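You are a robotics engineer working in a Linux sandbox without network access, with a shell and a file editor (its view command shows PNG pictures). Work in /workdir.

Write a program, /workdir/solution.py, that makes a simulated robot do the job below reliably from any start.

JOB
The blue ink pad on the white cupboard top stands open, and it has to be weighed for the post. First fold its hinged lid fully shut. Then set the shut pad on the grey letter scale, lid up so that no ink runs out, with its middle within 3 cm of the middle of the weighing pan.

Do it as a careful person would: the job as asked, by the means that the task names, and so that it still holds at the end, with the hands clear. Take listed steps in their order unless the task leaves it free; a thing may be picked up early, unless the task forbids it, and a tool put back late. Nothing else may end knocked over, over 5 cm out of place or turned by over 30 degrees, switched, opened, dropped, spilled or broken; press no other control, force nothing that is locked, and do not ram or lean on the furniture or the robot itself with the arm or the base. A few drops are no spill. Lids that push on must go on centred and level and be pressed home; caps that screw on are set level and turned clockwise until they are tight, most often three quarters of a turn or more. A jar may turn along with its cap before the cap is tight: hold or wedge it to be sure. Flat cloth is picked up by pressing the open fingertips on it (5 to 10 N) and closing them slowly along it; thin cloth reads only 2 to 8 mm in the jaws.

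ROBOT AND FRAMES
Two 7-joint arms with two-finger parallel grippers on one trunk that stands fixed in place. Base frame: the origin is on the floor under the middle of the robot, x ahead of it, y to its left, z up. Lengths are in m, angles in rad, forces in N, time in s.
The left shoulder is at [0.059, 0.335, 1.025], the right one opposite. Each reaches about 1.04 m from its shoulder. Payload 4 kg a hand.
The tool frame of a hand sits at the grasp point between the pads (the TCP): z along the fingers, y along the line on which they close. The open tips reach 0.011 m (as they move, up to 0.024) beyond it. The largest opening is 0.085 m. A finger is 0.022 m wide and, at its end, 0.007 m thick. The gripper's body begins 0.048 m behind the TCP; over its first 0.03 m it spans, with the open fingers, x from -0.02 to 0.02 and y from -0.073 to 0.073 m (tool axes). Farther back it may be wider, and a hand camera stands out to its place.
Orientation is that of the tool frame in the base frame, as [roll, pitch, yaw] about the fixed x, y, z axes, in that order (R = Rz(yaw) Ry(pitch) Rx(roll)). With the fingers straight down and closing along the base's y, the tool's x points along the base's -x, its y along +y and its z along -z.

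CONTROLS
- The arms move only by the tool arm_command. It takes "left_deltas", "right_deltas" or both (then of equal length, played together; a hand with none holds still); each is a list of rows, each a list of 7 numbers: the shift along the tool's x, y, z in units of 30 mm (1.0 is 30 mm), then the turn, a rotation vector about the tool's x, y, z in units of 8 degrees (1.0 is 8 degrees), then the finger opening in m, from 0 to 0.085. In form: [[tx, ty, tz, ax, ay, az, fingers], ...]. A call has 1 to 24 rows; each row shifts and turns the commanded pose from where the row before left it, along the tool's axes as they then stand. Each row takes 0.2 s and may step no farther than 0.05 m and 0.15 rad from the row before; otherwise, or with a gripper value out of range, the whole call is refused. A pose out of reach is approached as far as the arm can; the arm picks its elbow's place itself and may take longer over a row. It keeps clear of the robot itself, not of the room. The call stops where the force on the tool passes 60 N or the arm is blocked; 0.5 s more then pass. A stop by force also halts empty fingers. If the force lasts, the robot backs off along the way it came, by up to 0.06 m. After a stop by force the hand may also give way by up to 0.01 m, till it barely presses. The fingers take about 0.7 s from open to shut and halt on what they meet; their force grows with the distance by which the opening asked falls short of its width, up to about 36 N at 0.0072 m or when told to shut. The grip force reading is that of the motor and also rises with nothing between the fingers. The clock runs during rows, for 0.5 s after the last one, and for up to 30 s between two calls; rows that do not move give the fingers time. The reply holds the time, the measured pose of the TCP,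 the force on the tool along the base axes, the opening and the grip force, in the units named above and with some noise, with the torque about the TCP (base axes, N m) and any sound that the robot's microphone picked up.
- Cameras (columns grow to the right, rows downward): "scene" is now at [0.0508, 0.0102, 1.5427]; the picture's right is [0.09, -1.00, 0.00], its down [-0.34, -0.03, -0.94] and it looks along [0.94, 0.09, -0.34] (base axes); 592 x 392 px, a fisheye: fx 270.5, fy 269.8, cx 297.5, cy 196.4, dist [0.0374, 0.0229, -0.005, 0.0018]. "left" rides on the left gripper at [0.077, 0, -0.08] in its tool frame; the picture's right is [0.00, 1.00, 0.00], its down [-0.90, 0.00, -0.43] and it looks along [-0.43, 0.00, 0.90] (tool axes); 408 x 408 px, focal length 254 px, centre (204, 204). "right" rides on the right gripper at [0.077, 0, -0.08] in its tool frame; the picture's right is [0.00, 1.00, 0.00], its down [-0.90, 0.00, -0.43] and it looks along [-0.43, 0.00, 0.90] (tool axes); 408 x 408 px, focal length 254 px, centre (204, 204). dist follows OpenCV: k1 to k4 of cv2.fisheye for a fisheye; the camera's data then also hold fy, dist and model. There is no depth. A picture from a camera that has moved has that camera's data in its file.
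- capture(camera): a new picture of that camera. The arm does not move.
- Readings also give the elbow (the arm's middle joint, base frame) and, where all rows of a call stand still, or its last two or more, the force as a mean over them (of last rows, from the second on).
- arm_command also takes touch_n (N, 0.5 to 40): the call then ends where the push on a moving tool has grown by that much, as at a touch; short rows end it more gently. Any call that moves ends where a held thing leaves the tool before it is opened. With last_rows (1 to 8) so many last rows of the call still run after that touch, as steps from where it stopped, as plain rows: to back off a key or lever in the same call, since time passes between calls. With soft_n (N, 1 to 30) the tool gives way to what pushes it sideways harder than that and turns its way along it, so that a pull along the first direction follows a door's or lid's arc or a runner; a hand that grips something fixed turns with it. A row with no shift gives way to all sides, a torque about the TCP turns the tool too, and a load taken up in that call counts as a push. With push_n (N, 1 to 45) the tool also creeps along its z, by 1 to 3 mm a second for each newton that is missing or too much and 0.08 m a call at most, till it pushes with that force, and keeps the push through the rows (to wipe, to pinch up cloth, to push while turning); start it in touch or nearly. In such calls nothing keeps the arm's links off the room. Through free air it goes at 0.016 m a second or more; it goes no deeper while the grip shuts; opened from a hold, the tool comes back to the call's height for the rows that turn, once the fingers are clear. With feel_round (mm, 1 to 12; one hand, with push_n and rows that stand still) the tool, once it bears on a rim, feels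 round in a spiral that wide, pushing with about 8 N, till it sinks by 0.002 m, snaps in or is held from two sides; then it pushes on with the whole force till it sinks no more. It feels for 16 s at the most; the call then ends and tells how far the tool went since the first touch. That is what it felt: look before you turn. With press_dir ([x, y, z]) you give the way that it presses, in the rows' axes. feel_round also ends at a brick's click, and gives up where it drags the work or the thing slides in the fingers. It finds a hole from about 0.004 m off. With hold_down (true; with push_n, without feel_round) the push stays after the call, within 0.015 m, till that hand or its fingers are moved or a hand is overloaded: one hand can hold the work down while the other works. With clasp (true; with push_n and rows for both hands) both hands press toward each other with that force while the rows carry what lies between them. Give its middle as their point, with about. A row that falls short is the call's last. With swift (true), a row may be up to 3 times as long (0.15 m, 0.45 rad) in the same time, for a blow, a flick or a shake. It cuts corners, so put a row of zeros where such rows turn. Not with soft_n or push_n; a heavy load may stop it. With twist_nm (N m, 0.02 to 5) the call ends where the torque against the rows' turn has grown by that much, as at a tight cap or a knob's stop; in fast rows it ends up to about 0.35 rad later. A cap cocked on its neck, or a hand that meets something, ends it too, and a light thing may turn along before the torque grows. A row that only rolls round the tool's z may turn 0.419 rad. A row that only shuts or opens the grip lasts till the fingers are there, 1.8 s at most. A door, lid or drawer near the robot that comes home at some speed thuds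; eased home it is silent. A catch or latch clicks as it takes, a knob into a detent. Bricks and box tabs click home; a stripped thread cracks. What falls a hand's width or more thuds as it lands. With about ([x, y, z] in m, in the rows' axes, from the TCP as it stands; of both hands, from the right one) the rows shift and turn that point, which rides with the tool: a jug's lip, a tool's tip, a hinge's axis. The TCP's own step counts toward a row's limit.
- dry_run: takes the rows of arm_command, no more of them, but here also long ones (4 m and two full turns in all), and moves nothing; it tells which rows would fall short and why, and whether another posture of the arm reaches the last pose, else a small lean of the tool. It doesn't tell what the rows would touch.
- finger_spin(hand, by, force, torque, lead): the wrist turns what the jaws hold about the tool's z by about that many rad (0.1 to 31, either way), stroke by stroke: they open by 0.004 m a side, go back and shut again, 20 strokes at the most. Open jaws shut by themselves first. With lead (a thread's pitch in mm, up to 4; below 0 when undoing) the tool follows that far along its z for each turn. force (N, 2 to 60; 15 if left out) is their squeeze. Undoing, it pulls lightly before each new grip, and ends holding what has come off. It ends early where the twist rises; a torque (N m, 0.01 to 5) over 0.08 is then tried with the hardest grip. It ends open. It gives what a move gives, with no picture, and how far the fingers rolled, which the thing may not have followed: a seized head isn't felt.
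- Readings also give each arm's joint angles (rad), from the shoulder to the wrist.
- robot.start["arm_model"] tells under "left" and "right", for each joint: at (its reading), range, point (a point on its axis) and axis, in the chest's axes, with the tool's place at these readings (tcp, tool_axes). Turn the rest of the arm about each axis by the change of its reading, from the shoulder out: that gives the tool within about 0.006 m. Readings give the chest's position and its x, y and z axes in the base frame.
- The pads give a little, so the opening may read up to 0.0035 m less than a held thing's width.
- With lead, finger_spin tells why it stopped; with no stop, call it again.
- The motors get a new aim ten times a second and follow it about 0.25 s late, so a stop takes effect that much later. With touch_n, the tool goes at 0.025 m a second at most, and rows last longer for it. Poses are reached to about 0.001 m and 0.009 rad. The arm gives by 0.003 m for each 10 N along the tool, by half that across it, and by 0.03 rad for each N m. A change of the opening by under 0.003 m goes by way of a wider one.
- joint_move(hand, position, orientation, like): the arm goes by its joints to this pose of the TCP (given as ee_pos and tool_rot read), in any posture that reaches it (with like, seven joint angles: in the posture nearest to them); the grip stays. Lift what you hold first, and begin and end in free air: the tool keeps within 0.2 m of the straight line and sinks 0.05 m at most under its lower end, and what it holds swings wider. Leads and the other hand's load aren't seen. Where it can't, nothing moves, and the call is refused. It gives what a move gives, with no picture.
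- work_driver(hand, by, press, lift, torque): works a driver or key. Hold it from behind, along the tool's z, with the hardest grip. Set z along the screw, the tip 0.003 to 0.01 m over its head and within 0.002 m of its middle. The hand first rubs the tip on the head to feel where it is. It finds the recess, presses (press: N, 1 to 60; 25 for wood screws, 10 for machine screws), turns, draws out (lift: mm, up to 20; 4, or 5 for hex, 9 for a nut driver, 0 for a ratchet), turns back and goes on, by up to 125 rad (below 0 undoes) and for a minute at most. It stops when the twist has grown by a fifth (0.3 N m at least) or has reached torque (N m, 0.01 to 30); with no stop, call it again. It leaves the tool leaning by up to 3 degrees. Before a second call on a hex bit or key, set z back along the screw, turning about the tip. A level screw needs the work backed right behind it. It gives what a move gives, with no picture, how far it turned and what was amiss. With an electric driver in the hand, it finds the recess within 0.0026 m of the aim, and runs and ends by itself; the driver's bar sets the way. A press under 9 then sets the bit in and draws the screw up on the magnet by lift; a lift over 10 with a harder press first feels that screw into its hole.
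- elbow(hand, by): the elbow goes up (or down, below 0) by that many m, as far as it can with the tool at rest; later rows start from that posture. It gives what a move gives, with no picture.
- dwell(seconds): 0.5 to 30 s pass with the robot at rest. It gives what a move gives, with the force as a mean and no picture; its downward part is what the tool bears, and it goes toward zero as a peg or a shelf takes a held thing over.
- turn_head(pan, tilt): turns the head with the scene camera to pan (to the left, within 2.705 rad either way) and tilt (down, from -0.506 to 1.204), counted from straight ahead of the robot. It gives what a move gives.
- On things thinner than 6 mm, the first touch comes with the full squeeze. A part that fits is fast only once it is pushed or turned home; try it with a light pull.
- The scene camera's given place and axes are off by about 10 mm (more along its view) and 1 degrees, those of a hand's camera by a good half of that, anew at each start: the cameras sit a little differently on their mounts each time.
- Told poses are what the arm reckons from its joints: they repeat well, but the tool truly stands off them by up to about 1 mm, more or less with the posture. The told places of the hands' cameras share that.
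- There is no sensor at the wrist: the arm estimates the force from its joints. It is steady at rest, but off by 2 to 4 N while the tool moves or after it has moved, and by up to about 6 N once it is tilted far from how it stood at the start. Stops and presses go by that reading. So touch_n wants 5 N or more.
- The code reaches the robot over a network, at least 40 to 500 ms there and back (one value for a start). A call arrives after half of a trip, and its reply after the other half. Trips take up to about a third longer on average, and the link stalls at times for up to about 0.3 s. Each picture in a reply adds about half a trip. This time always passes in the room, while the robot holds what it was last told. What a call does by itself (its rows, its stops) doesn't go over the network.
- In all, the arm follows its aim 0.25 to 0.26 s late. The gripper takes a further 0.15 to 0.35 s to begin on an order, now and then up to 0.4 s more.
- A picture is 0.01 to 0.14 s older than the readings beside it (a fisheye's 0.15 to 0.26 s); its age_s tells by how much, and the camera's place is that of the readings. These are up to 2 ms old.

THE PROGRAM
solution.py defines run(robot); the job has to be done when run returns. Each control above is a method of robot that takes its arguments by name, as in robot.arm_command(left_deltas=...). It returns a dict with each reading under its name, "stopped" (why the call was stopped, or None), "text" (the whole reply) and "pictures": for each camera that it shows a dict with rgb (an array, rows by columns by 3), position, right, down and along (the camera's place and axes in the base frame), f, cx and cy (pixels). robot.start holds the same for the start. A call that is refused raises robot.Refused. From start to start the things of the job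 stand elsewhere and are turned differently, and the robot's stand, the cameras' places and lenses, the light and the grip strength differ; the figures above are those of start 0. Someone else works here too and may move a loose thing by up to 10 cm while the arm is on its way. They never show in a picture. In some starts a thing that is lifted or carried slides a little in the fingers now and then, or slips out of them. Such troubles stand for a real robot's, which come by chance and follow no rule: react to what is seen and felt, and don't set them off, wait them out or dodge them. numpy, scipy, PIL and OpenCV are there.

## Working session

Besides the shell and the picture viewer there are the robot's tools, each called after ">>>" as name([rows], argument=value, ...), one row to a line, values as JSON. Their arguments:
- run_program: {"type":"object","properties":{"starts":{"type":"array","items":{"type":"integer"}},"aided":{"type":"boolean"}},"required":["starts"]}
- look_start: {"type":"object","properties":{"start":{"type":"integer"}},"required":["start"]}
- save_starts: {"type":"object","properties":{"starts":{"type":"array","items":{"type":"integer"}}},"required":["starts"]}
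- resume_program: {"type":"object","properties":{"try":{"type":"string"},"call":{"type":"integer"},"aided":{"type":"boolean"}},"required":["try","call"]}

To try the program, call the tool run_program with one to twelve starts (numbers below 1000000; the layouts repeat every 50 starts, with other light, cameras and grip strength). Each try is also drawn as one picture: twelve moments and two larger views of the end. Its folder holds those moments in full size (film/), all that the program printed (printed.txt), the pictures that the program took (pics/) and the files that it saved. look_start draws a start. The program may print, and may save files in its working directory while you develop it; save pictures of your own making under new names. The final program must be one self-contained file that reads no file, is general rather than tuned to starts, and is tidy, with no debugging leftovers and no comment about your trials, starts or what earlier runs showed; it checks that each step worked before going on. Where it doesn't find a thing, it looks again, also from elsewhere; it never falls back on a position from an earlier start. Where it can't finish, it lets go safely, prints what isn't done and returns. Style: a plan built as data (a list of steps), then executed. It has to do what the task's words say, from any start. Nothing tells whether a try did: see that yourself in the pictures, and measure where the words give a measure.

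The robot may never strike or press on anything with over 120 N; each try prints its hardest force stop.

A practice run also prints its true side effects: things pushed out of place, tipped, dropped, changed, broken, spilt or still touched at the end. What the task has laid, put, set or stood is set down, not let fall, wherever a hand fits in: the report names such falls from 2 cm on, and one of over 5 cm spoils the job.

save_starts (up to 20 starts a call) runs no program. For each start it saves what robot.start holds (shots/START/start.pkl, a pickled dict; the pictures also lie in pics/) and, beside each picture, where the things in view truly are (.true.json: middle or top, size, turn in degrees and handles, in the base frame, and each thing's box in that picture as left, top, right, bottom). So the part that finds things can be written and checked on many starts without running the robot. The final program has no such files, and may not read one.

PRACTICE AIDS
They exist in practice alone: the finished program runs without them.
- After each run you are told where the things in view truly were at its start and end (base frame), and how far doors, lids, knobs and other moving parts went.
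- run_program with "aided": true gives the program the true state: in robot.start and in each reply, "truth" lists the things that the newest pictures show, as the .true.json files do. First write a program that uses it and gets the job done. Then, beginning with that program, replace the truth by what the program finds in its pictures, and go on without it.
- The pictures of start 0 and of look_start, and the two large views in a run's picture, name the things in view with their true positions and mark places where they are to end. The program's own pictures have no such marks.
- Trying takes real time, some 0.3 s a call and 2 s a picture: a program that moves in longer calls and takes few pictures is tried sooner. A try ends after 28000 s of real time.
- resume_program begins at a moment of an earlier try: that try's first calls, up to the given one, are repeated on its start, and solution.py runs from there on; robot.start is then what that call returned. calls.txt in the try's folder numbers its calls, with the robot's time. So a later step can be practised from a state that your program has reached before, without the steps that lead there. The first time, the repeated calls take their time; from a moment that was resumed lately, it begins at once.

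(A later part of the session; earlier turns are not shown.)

View /workdir/pics/m1.png

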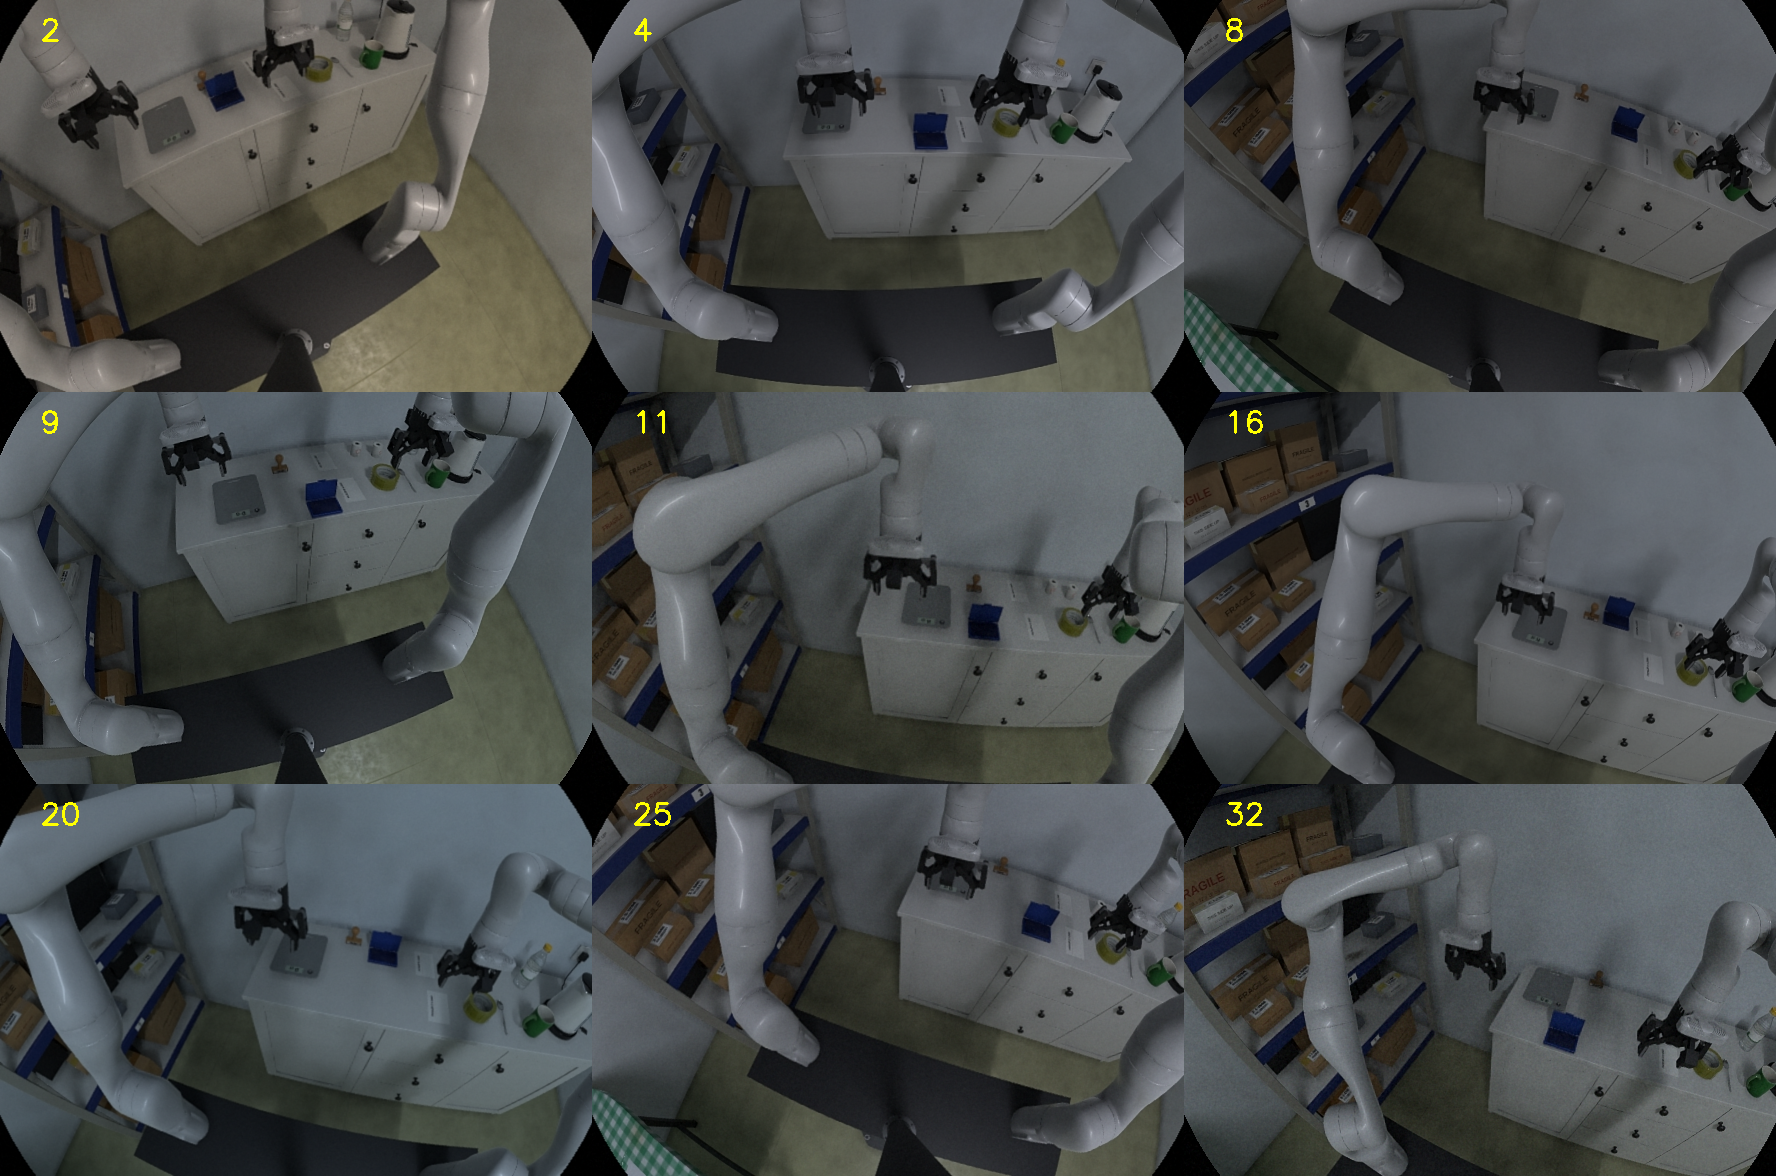

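```bash
mkdir -p /workdir/dev && cd /workdir && cat > dev/base.py <<'E'
import numpy as np, pickle
from scipy.spatial.transform import Rotation as Rot
from scipy.optimize import least_squares
np.set_printoptions(precision=4, suppress=True, linewidth=160)
UP=np.array([0,0,1.])
def tool_axes(az, tilt):
    "fingers point down, leaning by tilt toward azimuth az; camera on the upper side"
    u=np.array([np.cos(az),np.sin(az),0]); z=u*np.sin(tilt)-UP*np.cos(tilt); x=u*np.cos(tilt)+UP*np.sin(tilt)
    return np.column_stack([x,np.cross(z,x),z])
class Kin:
    def __init__(s,start,hand):
        m=start['arm_model'][hand]; c=np.array(start['chest position'])
        s.at=np.array(m['at']); s.rng=np.array(m['range']); s.pt=np.array(m['point'])+c; s.ax=np.array(m['axis']); s.ax/=np.linalg.norm(s.ax,axis=1)[:,None]
        s.tcp=np.array(m['tcp'])+c; s.R=Rot.from_matrix(np.array(m['tool_axes']).T).as_matrix()
    def fk(s,q):
        R=np.eye(3); t=np.zeros(3); pts=[]; axs=[]
        Rs=Rot.from_rotvec(s.ax*(q-s.at)[:,None]).as_matrix()
        for i in range(7):
            pts.append(R@s.pt[i]+t); axs.append(R@s.ax[i])
            t=t+R@(s.pt[i]-Rs[i]@s.pt[i]); R=R@Rs[i]
        return R@s.tcp+t,R@s.R,np.array(pts),np.array(axs)
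    def ik(s,p,R,q0,w=1e-3):
        def f(q):
            a,B,_,_=s.fk(q)
            return np.r_[a-p,0.3*Rot.from_matrix(B@R.T).as_rotvec(),w*(q-q0)]
        r=least_squares(f,np.clip(q0,s.rng[:,0]+.06,s.rng[:,1]-.06),bounds=(s.rng[:,0]+.05,s.rng[:,1]-.05))
        return r.x,np.linalg.norm(r.fun[:6])
class Bot:
    def __init__(s,robot):
        s.r=robot; s.last=robot.start; s.grip={'left':.085,'right':.085}; s.shots=[]
    def pose(s,h):
        return np.array(s.last[h+'_ee_pos']),Rot.from_euler('xyz',s.last[h+'_tool_rot']).as_matrix()
    def show(s,h,tag=''):
        l=s.last
        print(tag,h,'t',l['clock'],'p',l[h+'_ee_pos'],'F',l[h+'_contact_force'],'w',l[h+'_gripper_width'],l[h+'_finger_force'],'q',l[h+'_joint angles'],'stop',l['stopped'])
    def path(s,h,poses,grip=None,step=.03,turn=.12,hold=0,**kw):
        if grip is not None: s.grip[h]=grip
        p,R=s.pose(h); rows=[]
        for (p1,R1) in poses:
            p1=np.array(p1,float); R1=R if R1 is None else R1
            rv=Rot.from_matrix(R.T@R1).as_rotvec()
            n=max(1,int(np.ceil(max(np.linalg.norm(p1-p)/step,np.linalg.norm(rv)/turn))))
            d=(p1-p)/n; dR=Rot.from_rotvec(rv/n).as_matrix()
            for i in range(n):
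                rows.append([*(R.T@d/.03),*(rv/n/np.radians(8)),s.grip[h]]); R=R@dR
            p=p1
        rows+=[[0]*6+[s.grip[h]]]*hold
        for i in range(0,len(rows),24):
            s.last=s.r.arm_command(**{h+'_deltas':[[float(v) for v in r] for r in rows[i:i+24]]},**kw)
            if s.last['stopped']: break
        return s.last
    def go(s,h,p,R=None,**kw): return s.path(h,[(p,R)],**kw)
    def jm(s,h,p,R,like=None):
        kw={} if like is None else {'like':[float(v) for v in like]}
        s.last=s.r.joint_move(hand=h,position=[float(v) for v in p],orientation=[float(v) for v in Rot.from_matrix(R).as_euler('xyz')],**kw)
    def snap(s,cam,tag=''):
        s.last=s.r.capture(camera=cam)
        pic=s.last['pictures'][cam]
        s.shots.append(dict(tag=tag,cam=cam,pic={k:(np.array(v) if k=='rgb' else v) for k,v in dict(pic).items()},read={k:v for k,v in s.last.items() if k not in('pictures',)}))
        pickle.dump(s.shots,open('shots.pkl','wb'))
        return pic
def truth(rep,name):
    t=rep.get('truth'); t=t['things'] if isinstance(t,dict) else t
    return [x for x in t if x['name']==name]
E
cat > dev/t1.py <<'E'
def run(robot):
    b=Bot(robot)
    print(robot.start['truth'])
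    pad=np.array(truth(robot.start,'ink pad')[0]['centre']); pan=np.array(truth(robot.start,'letter scale pan')[0]['top'])
    b.last=robot.turn_head(pan=0,tilt=0.8); print(b.last['text'], list(b.last['pictures']))
    for h,sg in(('right',-1),('left',1)):
        p,R=b.pose(h)
        b.jm(h,[0.55,sg*0.3,1.05],tool_axes(0,np.radians(40))); b.show(h); print(b.last['text'])
        b.snap(h)
    b.snap('scene')
    h='right'
    az=np.arctan2(pad[1]+.335,pad[0]-.06)
    b.go(h,pad+[-.06,0,.17],tool_axes(az,np.radians(45))); b.show(h); print(b.last['text'], list(b.last['pictures']))
    b.snap(h)
    b.go(h,pad+[-.06,0,.09],tool_axes(0,np.radians(50))); b.show(h)
    b.snap(h)
    b.go(h,pad+[-.08,0,.04],tool_axes(0,np.radians(60))); b.show(h)
    b.snap(h)
    b.go(h,pad+[-.08,0,.17],tool_axes(0,np.radians(45))); b.show(h)
    b.go(h,[.55,-.3,1.05],tool_axes(0,np.radians(40))); b.show(h)
    h='left'
    b.go(h,pan+[-.05,0,.15],tool_axes(-.15,np.radians(45))); b.show(h)
    b.snap(h)
    b.snap('scene')
    print(b.last['truth'])
E
cat dev/base.py dev/t1.py > solution.py
```

```text
(no output)
```

>>> run_program(starts=[0], aided=true)

```text
start 0: the program crashed; ended at 10 s after 3 calls; force stops 0; side effects: none; picture: runs/004_start0/film.png
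truly, at the start (base frame, m): ink pad lid middle [0.938, -0.023, 0.848], turned to 95.1 degrees (shut 0.0, open 170.0); ink pad middle [0.893, -0.023, 0.807], turned -90.0 degrees; letter scale pan top [0.913, 0.19, 0.818], turned -90.0 degrees; letter scale tare button middle [0.809, 0.135, 0.819], slid to -0.0 (shut 0.0, open 0.002); pickup card middle [0.74, -0.31, 0.8], turned 0.0 degrees
truly, at the end (base frame, m): ink pad lid middle [0.938, -0.023, 0.848], turned to 95.1 degrees (shut 0.0, open 170.0); ink pad middle [0.893, -0.023, 0.807], turned -90.0 degrees; letter scale pan top [0.913, 0.19, 0.818], turned -90.0 degrees; pickup card middle [0.74, -0.31, 0.8], turned 0.0 degrees; new tape roll middle [0.758, -0.46, 0.824], turned 0.0 degrees; letter scale tare button middle [0.809, 0.135, 0.819], slid to -0.0 (shut 0.0, open 0.002); teaspoon middle [0.748, -0.565, 0.807], turned 3.0 degrees
truly, parts that move: ink pad lid turns from 0 (shut) to 170 (open) degrees: 95.1 at the start, 95.1 to 95.1 on the way, 95.1 at the end; letter scale tare button slides from 0 (shut) to 2 (open) mm: -0 at the start, -0 to -0 on the way, -0 at the end
ter scale tare button', 'centre': [0.809, 0.135, 0.819], 'handles': [[0.809, 0.135, 0.821]], 'moves': 'slides', 'axis': [0.0, 0.0, -1.0], 'now': -0.0, 'shut_open': [0.0, 0.002]}, {'name': 'pickup card', 'centre': [0.74, -0.31, 0.8], 'size': [0.127, 0.076, 0.0], 'yaw': 0.0, 'tilt': 0, 'foot_top_z': [0.8, 0.8]}]
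clock: 1.4
left_ee_pos: [0.5065, 0.1974, 1.0448]
left_tool_rot: [-3.142, 0.0, -3.14]
left_contact_force: [-0.7, 0.4, 0.0]
left_torque: [-0.06, -0.12, 0.03]
left_gripper_width: 0.0853
left_finger_force: 0.0
left_joint angles: [-0.211, 0.506, -0.829, 1.36, 0.368, 1.433, 2.536]
left_elbow: [0.2538, 0.3788, 1.3948]
right_ee_pos: [0.4234, -0.1796, 1.0882]
right_tool_rot: [-3.141, 0.0, -3.141]
right_contact_force: [-0.1, -0.1, -0.3]
right_torque: [0.11, -0.01, 0.05]
right_gripper_width: 0.0853
right_finger_force: 0.2
right_joint angles: [-0.209, 0.281, -0.803, 1.484, 0.202, 1.463, 2.546]
right_elbow: [0.1682, -0.3602, 1.4302]
chest position: [0.0001, 0.0, 1.0247]
chest axes: [[1.0, 0.0, 0.0], [0.0, 1.0, 0.0], [0.0, 0.0, 1.0]]
head pan, tilt: [-0.002, 0.798] []
 right t 10.0 p [0.5496, -0.2998, 1.0499] F [-0.8, -0.1, -2.8] w 0.0853 0.1 q [0.314, 0.044, 0.222, 2.058, 0.162, 0.347, -0.23] stop None
clock: 10.0
left_ee_pos: [0.5065, 0.1974, 1.0448]
left_tool_rot: [-3.142, 0.0, -3.14]
left_contact_force: [-2.0, 0.9, 1.7]
left_torque: [-0.03, -0.23, 0.1]
left_gripper_width: 0.0853
left_finger_force: 0.0
left_joint angles: [-0.211, 0.506, -0.829, 1.36, 0.368, 1.433, 2.536]
left_elbow: [0.2538, 0.3788, 1.3948]
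right_ee_pos: [0.5496, -0.2998, 1.0499]
right_tool_rot: [3.138, -0.701, 0.0]
right_contact_force: [-0.8, -0.1, -2.8]
right_torque: [0.19, -0.47, 0.01]
right_gripper_width: 0.0853
right_finger_force: 0.1
right_joint angles: [0.314, 0.044, 0.222, 2.058, 0.162, 0.347, -0.23]
right_elbow: [0.0801, -0.3289, 1.4452]
chest position: [0.0001, 0.0, 1.0247]
chest axes: [[1.0, 0.0, 0.0], [0.0, 1.0, 0.0], [0.0, 0.0, 1.0]]
head pan, tilt: [-0.002, 0.798]
Traceback (most recent call last):
  File "solution.py", line 71, in run
    p,R=b.pose(h)
        ~~~~~~^^^
  File "solution.py", line 32, in pose
    return np.array(s.last[h+'_ee_pos']),Rot.from_euler('xyz',s.last[h+'_tool_rot']).as_matrix()
                    ~~~~~~^^^^^^^^^^^^^
KeyError: 'left_ee_pos'
```

```bash
cd /workdir && python3 - <<'E'
s=open('dev/base.py').read()
s=s.replace("""        s.last=s.r.capture(camera=cam)
        pic=s.last['pictures'][cam]""","""        s.cap=s.r.capture(camera=cam)
        pic=s.cap['pictures'][cam]""").replace("read={k:v for k,v in s.last.items()","truth=s.cap.get('truth'),read={k:v for k,v in s.last.items()")
open('dev/base.py','w').write(s)
s=open('dev/t1.py').read()
s=s.replace("print(b.last['truth'])","print(b.cap['text'],b.cap.keys())").replace("    print(robot.start['truth'])\n","").replace("print(b.last['text'], list","print(list").replace("; print(b.last['text'])","")
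open('dev/t1.py','w').write(s)
E
cat dev/base.py dev/t1.py > solution.py
```

```text
(no output)
```

>>> run_program(starts=[0], aided=true)

```text
start 0: the program ran to its end; ended at 34 s after 17 calls; force stops 0; side effects: none; picture: runs/005_start0/film.png
truly, at the start (base frame, m): ink pad lid middle [0.938, -0.023, 0.848], turned to 95.1 degrees (shut 0.0, open 170.0); ink pad middle [0.893, -0.023, 0.807], turned -90.0 degrees; letter scale pan top [0.913, 0.19, 0.818], turned -90.0 degrees; letter scale tare button middle [0.809, 0.135, 0.819], slid to -0.0 (shut 0.0, open 0.002); pickup card middle [0.74, -0.31, 0.8], turned 0.0 degrees
truly, at the end (base frame, m): ink pad lid middle [0.938, -0.023, 0.848], turned to 95.1 degrees (shut 0.0, open 170.0); ink pad middle [0.893, -0.023, 0.807], turned -90.0 degrees; letter scale pan top [0.913, 0.19, 0.818], turned -90.0 degrees; letter scale middle [0.895, 0.19, 0.809], turned -90.0 degrees; letter scale tare button middle [0.809, 0.135, 0.819], slid to -0.0 (shut 0.0, open 0.002); rubber stamp middle [1.015, 0.01, 0.839], turned -90.0 degrees; pickup card middle [0.74, -0.31, 0.8], turned 0.0 degrees; new tape roll middle [0.758, -0.46, 0.824], turned 0.0 degrees; teaspoon middle [0.748, -0.565, 0.807], turned 3.0 degrees
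truly, parts that move: ink pad lid turns from 0 (shut) to 170 (open) degrees: 95.1 at the start, 95.1 to 95.1 on the way, 95.1 at the end; letter scale tare button slides from 0 (shut) to 2 (open) mm: -0 at the start, -0 to -0 on the way, -0 at the end; top supply cupboard drawer slides from 0 (shut) to 308 (open) mm: 0 at the start, 0 to 0 on the way, 0 at the end
[]
 right t 10.0 p [0.5499, -0.3005, 1.0502] F [-0.6, -0.4, -2.4] w 0.0853 0.1 q [0.23, 0.047, 0.138, 2.049, 0.161, 0.356, -0.229] stop None
 left t 18.8 p [0.5502, 0.3, 1.0496] F [-1.8, 0.3, 0.4] w 0.0853 0.1 q [0.304, 0.045, 0.215, 2.053, 0.15, 0.353, -0.218] stop None
 right t 22.7 p [0.8325, -0.0215, 0.9764] F [-2.1, -2.0, -1.5] w 0.0853 0.0 q [0.349, 0.857, -0.08, 1.059, 0.171, 0.443, -0.141] stop None
[]
 right t 24.2 p [0.8342, -0.026, 0.8991] F [-0.5, -2.1, -1.5] w 0.0853 0.2 q [0.745, 1.011, 0.513, 1.154, 0.134, 0.284, -0.744] stop None
 right t 25.5 p [0.8121, -0.0208, 0.8457] F [-1.1, -1.5, -5.1] w 0.0853 0.1 q [0.991, 1.197, 0.852, 1.381, 0.03, -0.07, -0.965] stop None
 right t 27.2 p [0.8124, -0.0237, 0.9763] F [1.4, -0.6, -3.8] w 0.0853 0.0 q [0.7, 0.876, 0.408, 1.059, 0.131, 0.553, -0.635] stop None
 right t 30.4 p [0.5511, -0.3011, 1.0488] F [-0.4, -0.6, -2.7] w 0.0853 0.0 q [0.375, 0.045, 0.305, 2.059, 0.072, 0.339, -0.129] stop None
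 left t 33.6 p [0.8628, 0.1891, 0.9682] F [-1.8, -0.5, 1.8] w 0.0853 0.0 q [0.22, 0.82, 0.08, 1.159, -0.087, 0.38, 0.035] stop None
taken dict_keys(['stopped', 'text', 'taken', 'truth', 'pictures'])
```

```bash
cd /workdir && ls -R runs/005_start0 | head -60; cat runs/005_start0/calls.txt; cat > dev/view.py <<'E'
import sys,pickle,numpy as np,cv2
run=sys.argv[1]; out=sys.argv[2]; sc=float(sys.argv[3]); cols=int(sys.argv[4]); idx=[int(a) for a in sys.argv[5:]]
sh=pickle.load(open(run+'/shots.pkl','rb'))
ims=[]
for i in idx or range(len(sh)):
    im=sh[i]['pic']['rgb'][:,:,::-1]
    im=(255*(im/255.)**.7).astype(np.uint8)
    if sh[i]['cam']=='scene': im=im[:,92:500]; im=cv2.copyMakeBorder(im,8,8,0,0,0)
    im=cv2.resize(im,None,fx=sc,fy=sc,interpolation=cv2.INTER_CUBIC)
    cv2.putText(im,f"{i} {sh[i]['tag']}",(5,20),0,.6,(0,255,255),1)
    ims.append(im)
while len(ims)%cols: ims.append(ims[0]*0)
cv2.imwrite(out,np.vstack([np.hstack(ims[i:i+cols]) for i in range(0,len(ims),cols)]))
E
python3 dev/view.py runs/005_start0 pics/v.png 1.5 3 0 3 4 5 6 7
```

```text
runs/005_start0:
calls.txt
film
film.png
pics
printed.txt
shots.pkl
solution.py

runs/005_start0/film:
00_0s.png
01_10s.png
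02_10s.png
03_19s.png
04_19s.png
05_19s.png
06_24s.png
07_24s.png
08_30s.png
09_34s.png
10_34s.png
11_34s.png

runs/005_start0/pics:
000_left.json
000_left.png
000_right.json
000_right.png
000_scene.json
000_scene.png
004_right.json
004_right.png
007_left.json
007_left.png
008_scene.json
008_scene.png
010_right.json
010_right.png
013_right.json
013_right.png
015_right.json
015_right.png
020_left.json
020_left.png
021_scene.json
021_scene.png
1 1.4 s turn_head
2 10.0 s joint_move
3 10.1 s capture
4 18.8 s joint_move
5 18.9 s capture
6 19.0 s capture
7 22.7 s arm_command
8 22.8 s capture
9 24.2 s arm_command
10 24.3 s capture
11 25.5 s arm_command
12 25.6 s capture
13 27.2 s arm_command
14 30.4 s arm_command
15 33.6 s arm_command
16 33.6 s capture
17 33.8 s capture
```

View /workdir/pics/v.png

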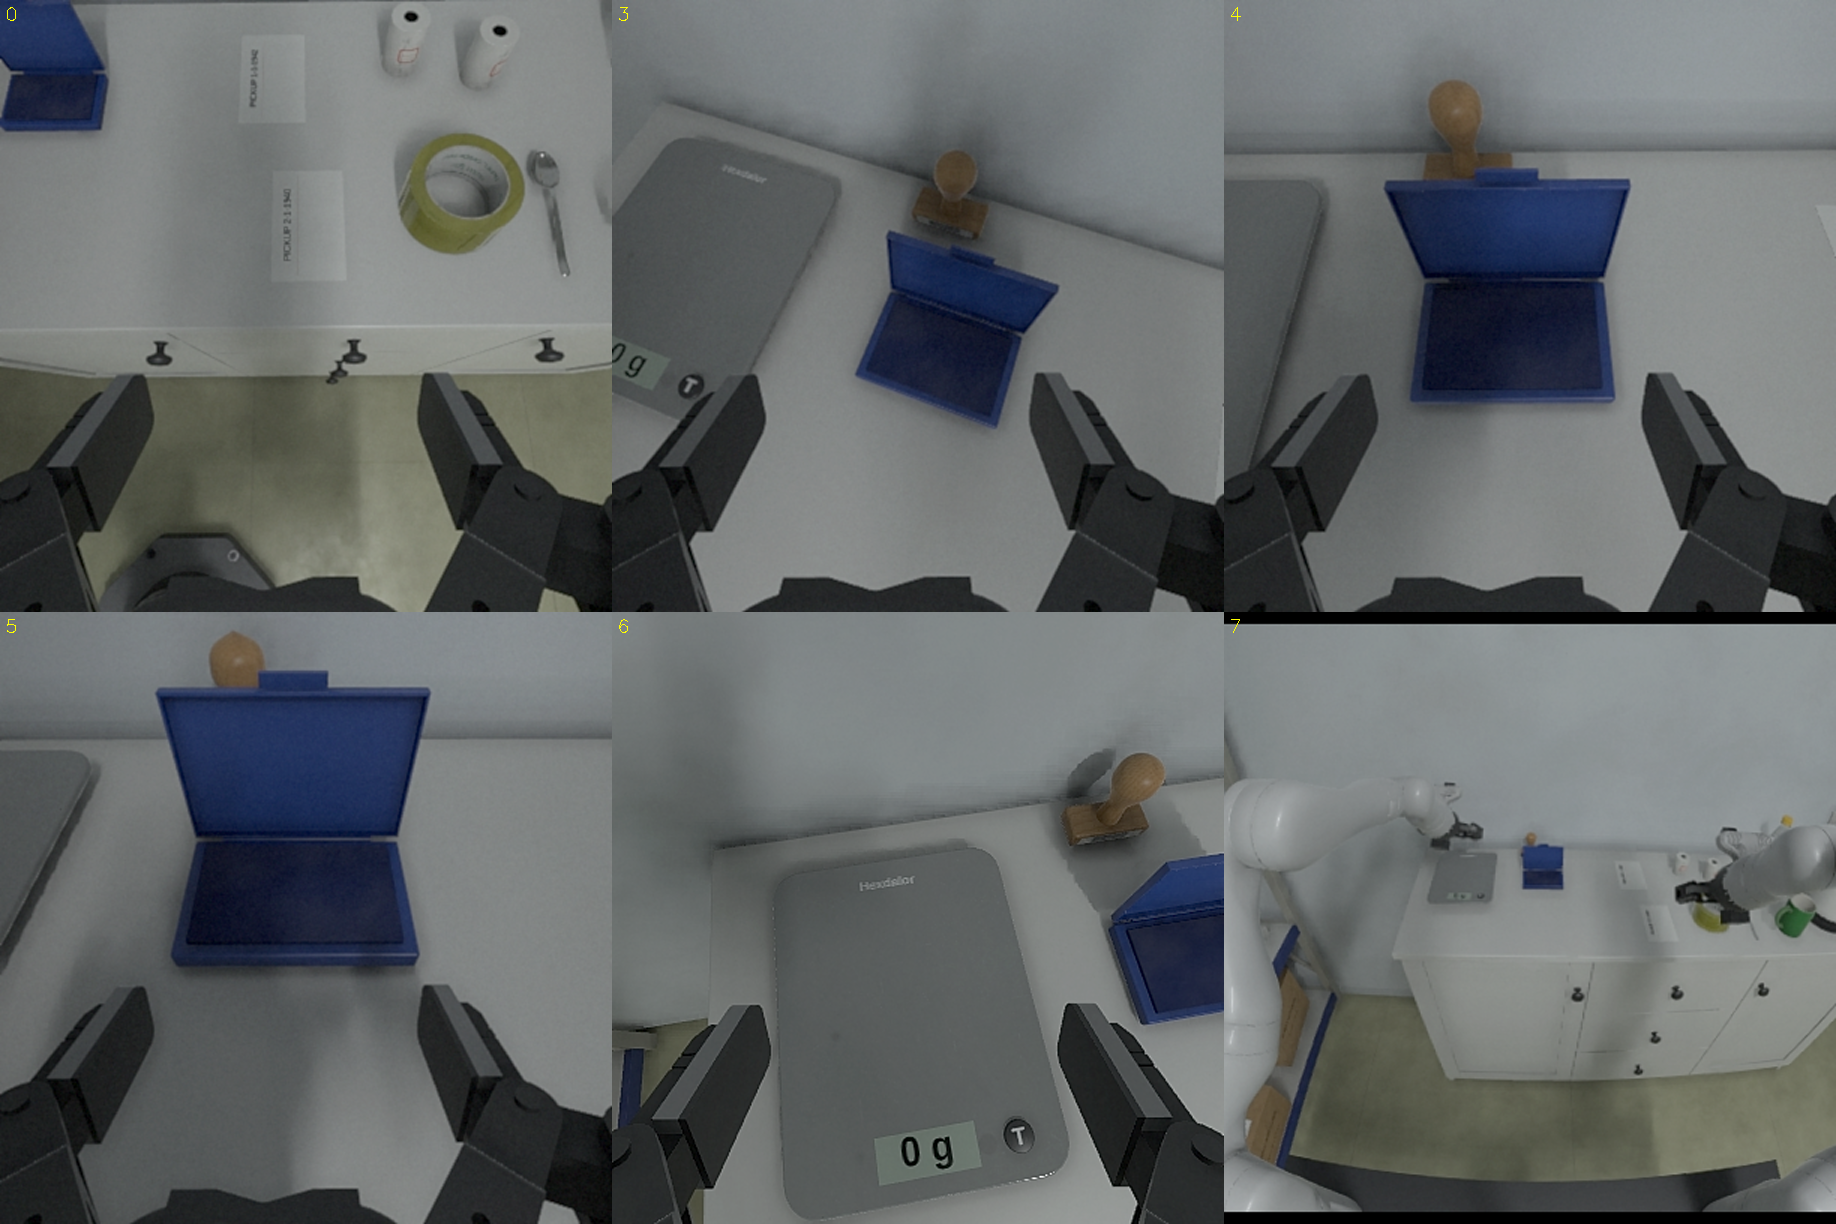

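View /workdir/runs/005_start0/film.png

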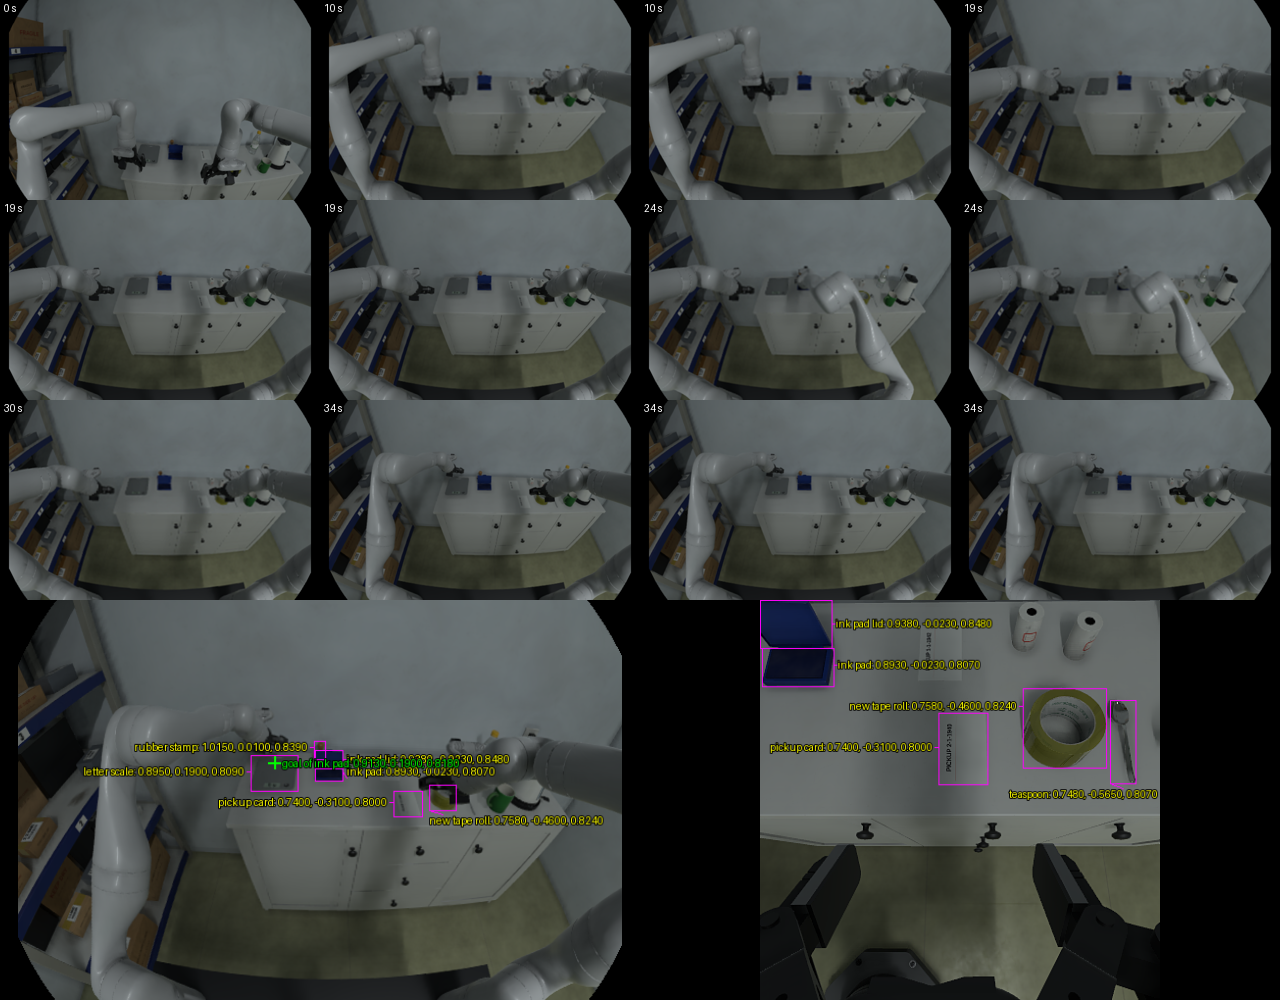

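```bash
cd /workdir && cat >> dev/base.py <<'E'
def tip_reach(w): return 0.011+np.sqrt(.057**2-(.0375-(.085-w)/2)**2)-.043
def tcp_for_tip(tip,R,w): return np.array(tip)-R@[-.011,0,tip_reach(w)]
def rep(b,cam='scene',tag=''):
    b.snap(cam,tag)
    for t in b.cap['truth']:
        if t['name'].startswith('ink pad'): print('   ',tag,t['name'],t['centre'],t.get('now'),t.get('yaw'),t.get('tilt'),t.get('size'),t.get('foot_top_z'))
E
cat > dev/t2.py <<'E'
def run(robot):
    b=Bot(robot)
    pad=np.array(truth(robot.start,'ink pad')[0]['centre']); pan=np.array(truth(robot.start,'letter scale pan')[0]['top'])
    b.last=robot.turn_head(pan=0,tilt=0.8)
    for h,sg in(('right',-1),('left',1)):
        b.jm(h,[0.55,sg*0.3,1.05],tool_axes(0,np.radians(40))); b.show(h)
    h='right'; w=0.055
    R=tool_axes(0,np.radians(52)); piv=pad+[.037,0,.004]
    T=lambda x,z: (tcp_for_tip(piv+[x,0,z],R,w),R)
    b.path(h,[T(-.03,.15),T(.03,.09)],grip=w); b.show(h); rep(b,h,'above')
    b.path(h,[T(.03,.068),T(0,.061),T(-.02,.054)],step=.006); b.show(h); rep(b,h,'half')
    b.path(h,[T(-.04,.04),T(-.052,.022)],step=.006); b.show(h); rep(b,h,'nearly')
    b.path(h,[T(-.052,0)],step=.002,touch_n=8); b.show(h); print(b.last['text']); rep(b,h,'shut')
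    print('tip',b.pose(h)[0]+b.pose(h)[1]@[-.011,0,tip_reach(w)])
    b.path(h,[T(-.04,.02)],grip=.085,hold=3); b.show(h); rep(b,h,'off')
    w=.075
    b.path(h,[T(-.037,.02)],grip=w,hold=3); b.show(h)
    b.path(h,[T(-.037,0)],step=.002,touch_n=8); b.show(h); rep(b,h,'press')
    p,R1=b.pose(h)
    b.path(h,[(p+[-.06,0,0],R1)],step=.006,push_n=12,press_dir=[float(v) for v in R1.T@-UP]); b.show(h); print(b.last['text']); rep(b,h,'drag')
    p,R1=b.pose(h); tip=p+R1@[-.011,0,tip_reach(w)]
    R2=Rot.from_euler('z',-.5).as_matrix()@R1
    b.path(h,[(tcp_for_tip(tip+[-.05,0,0],R2,w),R2)],step=.006,turn=.03,push_n=12,press_dir=[float(v) for v in R1.T@-UP]); b.show(h); rep(b,h,'turn')
    p,R1=b.pose(h)
    b.go(h,p+[0,0,.08]); rep(b,h,'up')
E
cat dev/base.py dev/t2.py > solution.py
```

```text
(no output)
```

>>> run_program(starts=[0], aided=true)

```text
start 0: the program ran to its end; ended at 47 s after 22 calls; force stops 0; side effects: none; picture: runs/006_start0/film.png
truly, at the start (base frame, m): ink pad lid middle [0.938, -0.023, 0.848], turned to 95.1 degrees (shut 0.0, open 170.0); ink pad middle [0.893, -0.023, 0.807], turned -90.0 degrees; letter scale pan top [0.913, 0.19, 0.818], turned -90.0 degrees; letter scale tare button middle [0.809, 0.135, 0.819], slid to -0.0 (shut 0.0, open 0.002); pickup card middle [0.74, -0.31, 0.8], turned 0.0 degrees
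truly, at the end (base frame, m): ink pad lid middle [0.788, -0.022, 0.815], turned to -0.0 degrees (shut 0.0, open 170.0); ink pad middle [0.788, -0.022, 0.807], turned -118.0 degrees; letter scale pan top [0.913, 0.19, 0.818], turned -90.0 degrees; letter scale tare button middle [0.809, 0.135, 0.819], slid to -0.0 (shut 0.0, open 0.002); rubber stamp middle [1.015, 0.01, 0.839], turned -90.0 degrees; letter scale middle [0.895, 0.19, 0.809], turned -90.0 degrees; pickup card middle [0.93, -0.27, 0.8], turned 0.0 degrees; pickup card middle [0.74, -0.31, 0.8], turned 0.0 degrees; full paper roll middle [0.948, -0.42, 0.828], turned -90.0 degrees; top supply cupboard drawer middle [0.772, -0.37, 0.63], slid to 0.0 (shut 0.0, open 0.308); new tape roll middle [0.758, -0.46, 0.824], turned 0.0 degrees
truly, parts that move: ink pad lid turns from 0 (shut) to 170 (open) degrees: 95.1 at the start, -0 to 95.1 on the way, -0 at the end; letter scale tare button slides from 0 (shut) to 2 (open) mm: -0 at the start, -0 to -0 on the way, -0 at the end; top supply cupboard drawer slides from 0 (shut) to 308 (open) mm: 0 at the start, 0 to 0 on the way, 0 at the end; left supply cupboard door turns from 0 (shut) to 108 (open) degrees: 0 at the start, 0 to 0 on the way, 0 at the end
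lt: [0.002, 0.799]
    shut ink pad lid [0.892, -0.023, 0.815] -0.0 None None None None
    shut ink pad [0.893, -0.023, 0.807] None -90.0 0 [0.11, 0.072, 0.014] [0.8, 0.814]
tip [ 0.878  -0.0234  0.8159]
 right t 33.7 p [0.8804, -0.0233, 0.8468] F [-0.7, -0.6, -4.1] w 0.0853 0.0 q [0.656, 1.168, 0.44, 0.969, 0.314, 0.281, -0.909] stop None
    off ink pad lid [0.893, -0.023, 0.815] -0.0 None None None None
    off ink pad [0.894, -0.023, 0.807] None -90.0 0 [0.11, 0.072, 0.014] [0.8, 0.814]
 right t 35.2 p [0.8874, -0.0229, 0.8488] F [-0.6, -1.2, -3.9] w 0.0752 0.0 q [0.649, 1.178, 0.438, 0.939, 0.314, 0.29, -0.906] stop None
 right t 38.0 p [0.8894, -0.0223, 0.8338] F [-2.8, 0.8, 2.0] w 0.0756 0.7 q [0.654, 1.21, 0.457, 0.934, 0.309, 0.267, -0.925] stop None
    press ink pad lid [0.893, -0.023, 0.815] -0.0 None None None None
    press ink pad [0.894, -0.023, 0.807] None -90.0 0 [0.11, 0.072, 0.014] [0.8, 0.814]
 right t 40.9 p [0.8351, -0.0212, 0.8332] F [5.7, -0.6, 11.6] w 0.076 1.9 q [0.813, 1.147, 0.618, 1.216, 0.281, 0.093, -1.026] stop None
clock: 40.9
left_ee_pos: [0.5497, 0.2999, 1.0504]
left_tool_rot: [3.141, -0.698, -0.003]
left_contact_force: [-1.9, 0.6, 1.1]
left_torque: [-0.15, -0.08, -0.17]
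left_gripper_width: 0.0853
left_finger_force: 0.0
left_joint angles: [0.237, 0.045, 0.148, 2.051, 0.147, 0.353, -0.208]
left_elbow: [0.081, 0.3312, 1.4449]
right_ee_pos: [0.8351, -0.0212, 0.8332]
right_tool_rot: [-3.136, -0.934, 0.002]
right_contact_force: [5.7, -0.6, 11.6]
right_torque: [0.01, -0.41, 0.2]
right_gripper_width: 0.076
right_finger_force: 1.9
right_joint angles: [0.813, 1.147, 0.618, 1.216, 0.281, 0.093, -1.026]
right_elbow: [0.329, -0.055, 1.1951]
right joints allow a turn about the tool's z of: [3.316, -4.887]
chest position: [-0.0002, 0.0, 1.0247]
chest axes: [[1.0, 0.0, 0.0003], [0.0, 1.0, 0.0], [-0.0003, 0.0, 1.0]]
head pan, tilt: [0.002, 0.799]
    drag ink pad lid [0.84, -0.022, 0.815] -0.0 None None None None
    drag ink pad [0.841, -0.022, 0.807] None -90.0 0 [0.11, 0.072, 0.014] [0.8, 0.814]
 right t 45.1 p [0.7843, -0.0189, 0.8333] F [2.8, -1.5, 10.5] w 0.076 1.4 q [0.998, 1.302, 0.857, 0.93, 0.112, 0.74, -1.396] stop None
    turn ink pad lid [0.788, -0.022, 0.815] -0.0 None None None None
    turn ink pad [0.789, -0.022, 0.807] None -118.0 0 [0.11, 0.072, 0.014] [0.8, 0.814]
    up ink pad lid [0.788, -0.022, 0.815] -0.0 None None None None
    up ink pad [0.788, -0.022, 0.807] None -118.0 0 [0.11, 0.072, 0.014] [0.8, 0.814]
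```

```bash
cd /workdir && grep -v '^left\|^chest\|^head\|^right_\|^clock' runs/006_start0/printed.txt | head -24; python3 dev/view.py runs/006_start0 pics/v.png 1.1 4 0 1 2 3 4 6 7 8
```

```text
 right t 10.0 p [0.5496, -0.3, 1.0501] F [0.1, -0.3, -2.8] w 0.0853 0.1 q [0.246, 0.045, 0.154, 2.049, 0.157, 0.36, -0.223] stop None
 left t 18.6 p [0.55, 0.2998, 1.0502] F [-1.8, -0.4, 0.5] w 0.0853 0.2 q [0.239, 0.045, 0.148, 2.053, 0.148, 0.353, -0.209] stop None
 right t 23.0 p [0.9515, -0.0221, 0.9241] F [-1.7, -0.9, -4.4] w 0.0551 0.0 q [0.482, 1.278, 0.239, 0.4, 0.271, 0.663, -0.656] stop None
    above ink pad lid [0.938, -0.023, 0.848] 95.1 None None None None
    above ink pad [0.893, -0.023, 0.807] None -90.0 0 [0.11, 0.072, 0.014] [0.8, 0.814]
 right t 26.5 p [0.9003, -0.0233, 0.8862] F [-2.8, -2.5, -4.3] w 0.0551 0.1 q [0.599, 1.148, 0.363, 0.846, 0.319, 0.393, -0.827] stop None
    half ink pad lid [0.894, -0.023, 0.823] 12.7 None None None None
    half ink pad [0.893, -0.023, 0.807] None -90.0 0 [0.11, 0.072, 0.014] [0.8, 0.814]
 right t 29.0 p [0.8689, -0.0221, 0.8544] F [-1.8, -2.4, -3.6] w 0.0551 0.1 q [0.691, 1.14, 0.471, 1.028, 0.318, 0.262, -0.937] stop None
    nearly ink pad lid [0.892, -0.023, 0.815] -0.0 None None None None
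    nearly ink pad [0.893, -0.023, 0.807] None -90.0 0 [0.11, 0.072, 0.014] [0.8, 0.814]
 right t 32.2 p [0.8685, -0.0234, 0.837] F [-2.1, -2.4, 1.7] w 0.0551 0.1 q [0.707, 1.169, 0.508, 1.047, 0.311, 0.208, -0.965] stop None
right joints allow a turn about the tool's z of: [3.142, -4.538]
    shut ink pad lid [0.892, -0.023, 0.815] -0.0 None None None None
    shut ink pad [0.893, -0.023, 0.807] None -90.0 0 [0.11, 0.072, 0.014] [0.8, 0.814]
tip [ 0.878  -0.0234  0.8159]
 right t 33.7 p [0.8804, -0.0233, 0.8468] F [-0.7, -0.6, -4.1] w 0.0853 0.0 q [0.656, 1.168, 0.44, 0.969, 0.314, 0.281, -0.909] stop None
    off ink pad lid [0.893, -0.023, 0.815] -0.0 None None None None
    off ink pad [0.894, -0.023, 0.807] None -90.0 0 [0.11, 0.072, 0.014] [0.8, 0.814]
 right t 35.2 p [0.8874, -0.0229, 0.8488] F [-0.6, -1.2, -3.9] w 0.0752 0.0 q [0.649, 1.178, 0.438, 0.939, 0.314, 0.29, -0.906] stop None
 right t 38.0 p [0.8894, -0.0223, 0.8338] F [-2.8, 0.8, 2.0] w 0.0756 0.7 q [0.654, 1.21, 0.457, 0.934, 0.309, 0.267, -0.925] stop None
    press ink pad lid [0.893, -0.023, 0.815] -0.0 None None None None
    press ink pad [0.894, -0.023, 0.807] None -90.0 0 [0.11, 0.072, 0.014] [0.8, 0.814]
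 right t 40.9 p [0.8351, -0.0212, 0.8332] F [5.7, -0.6, 11.6] w 0.076 1.9 q [0.813, 1.147, 0.618, 1.216, 0.281, 0.093, -1.026] stop None
```

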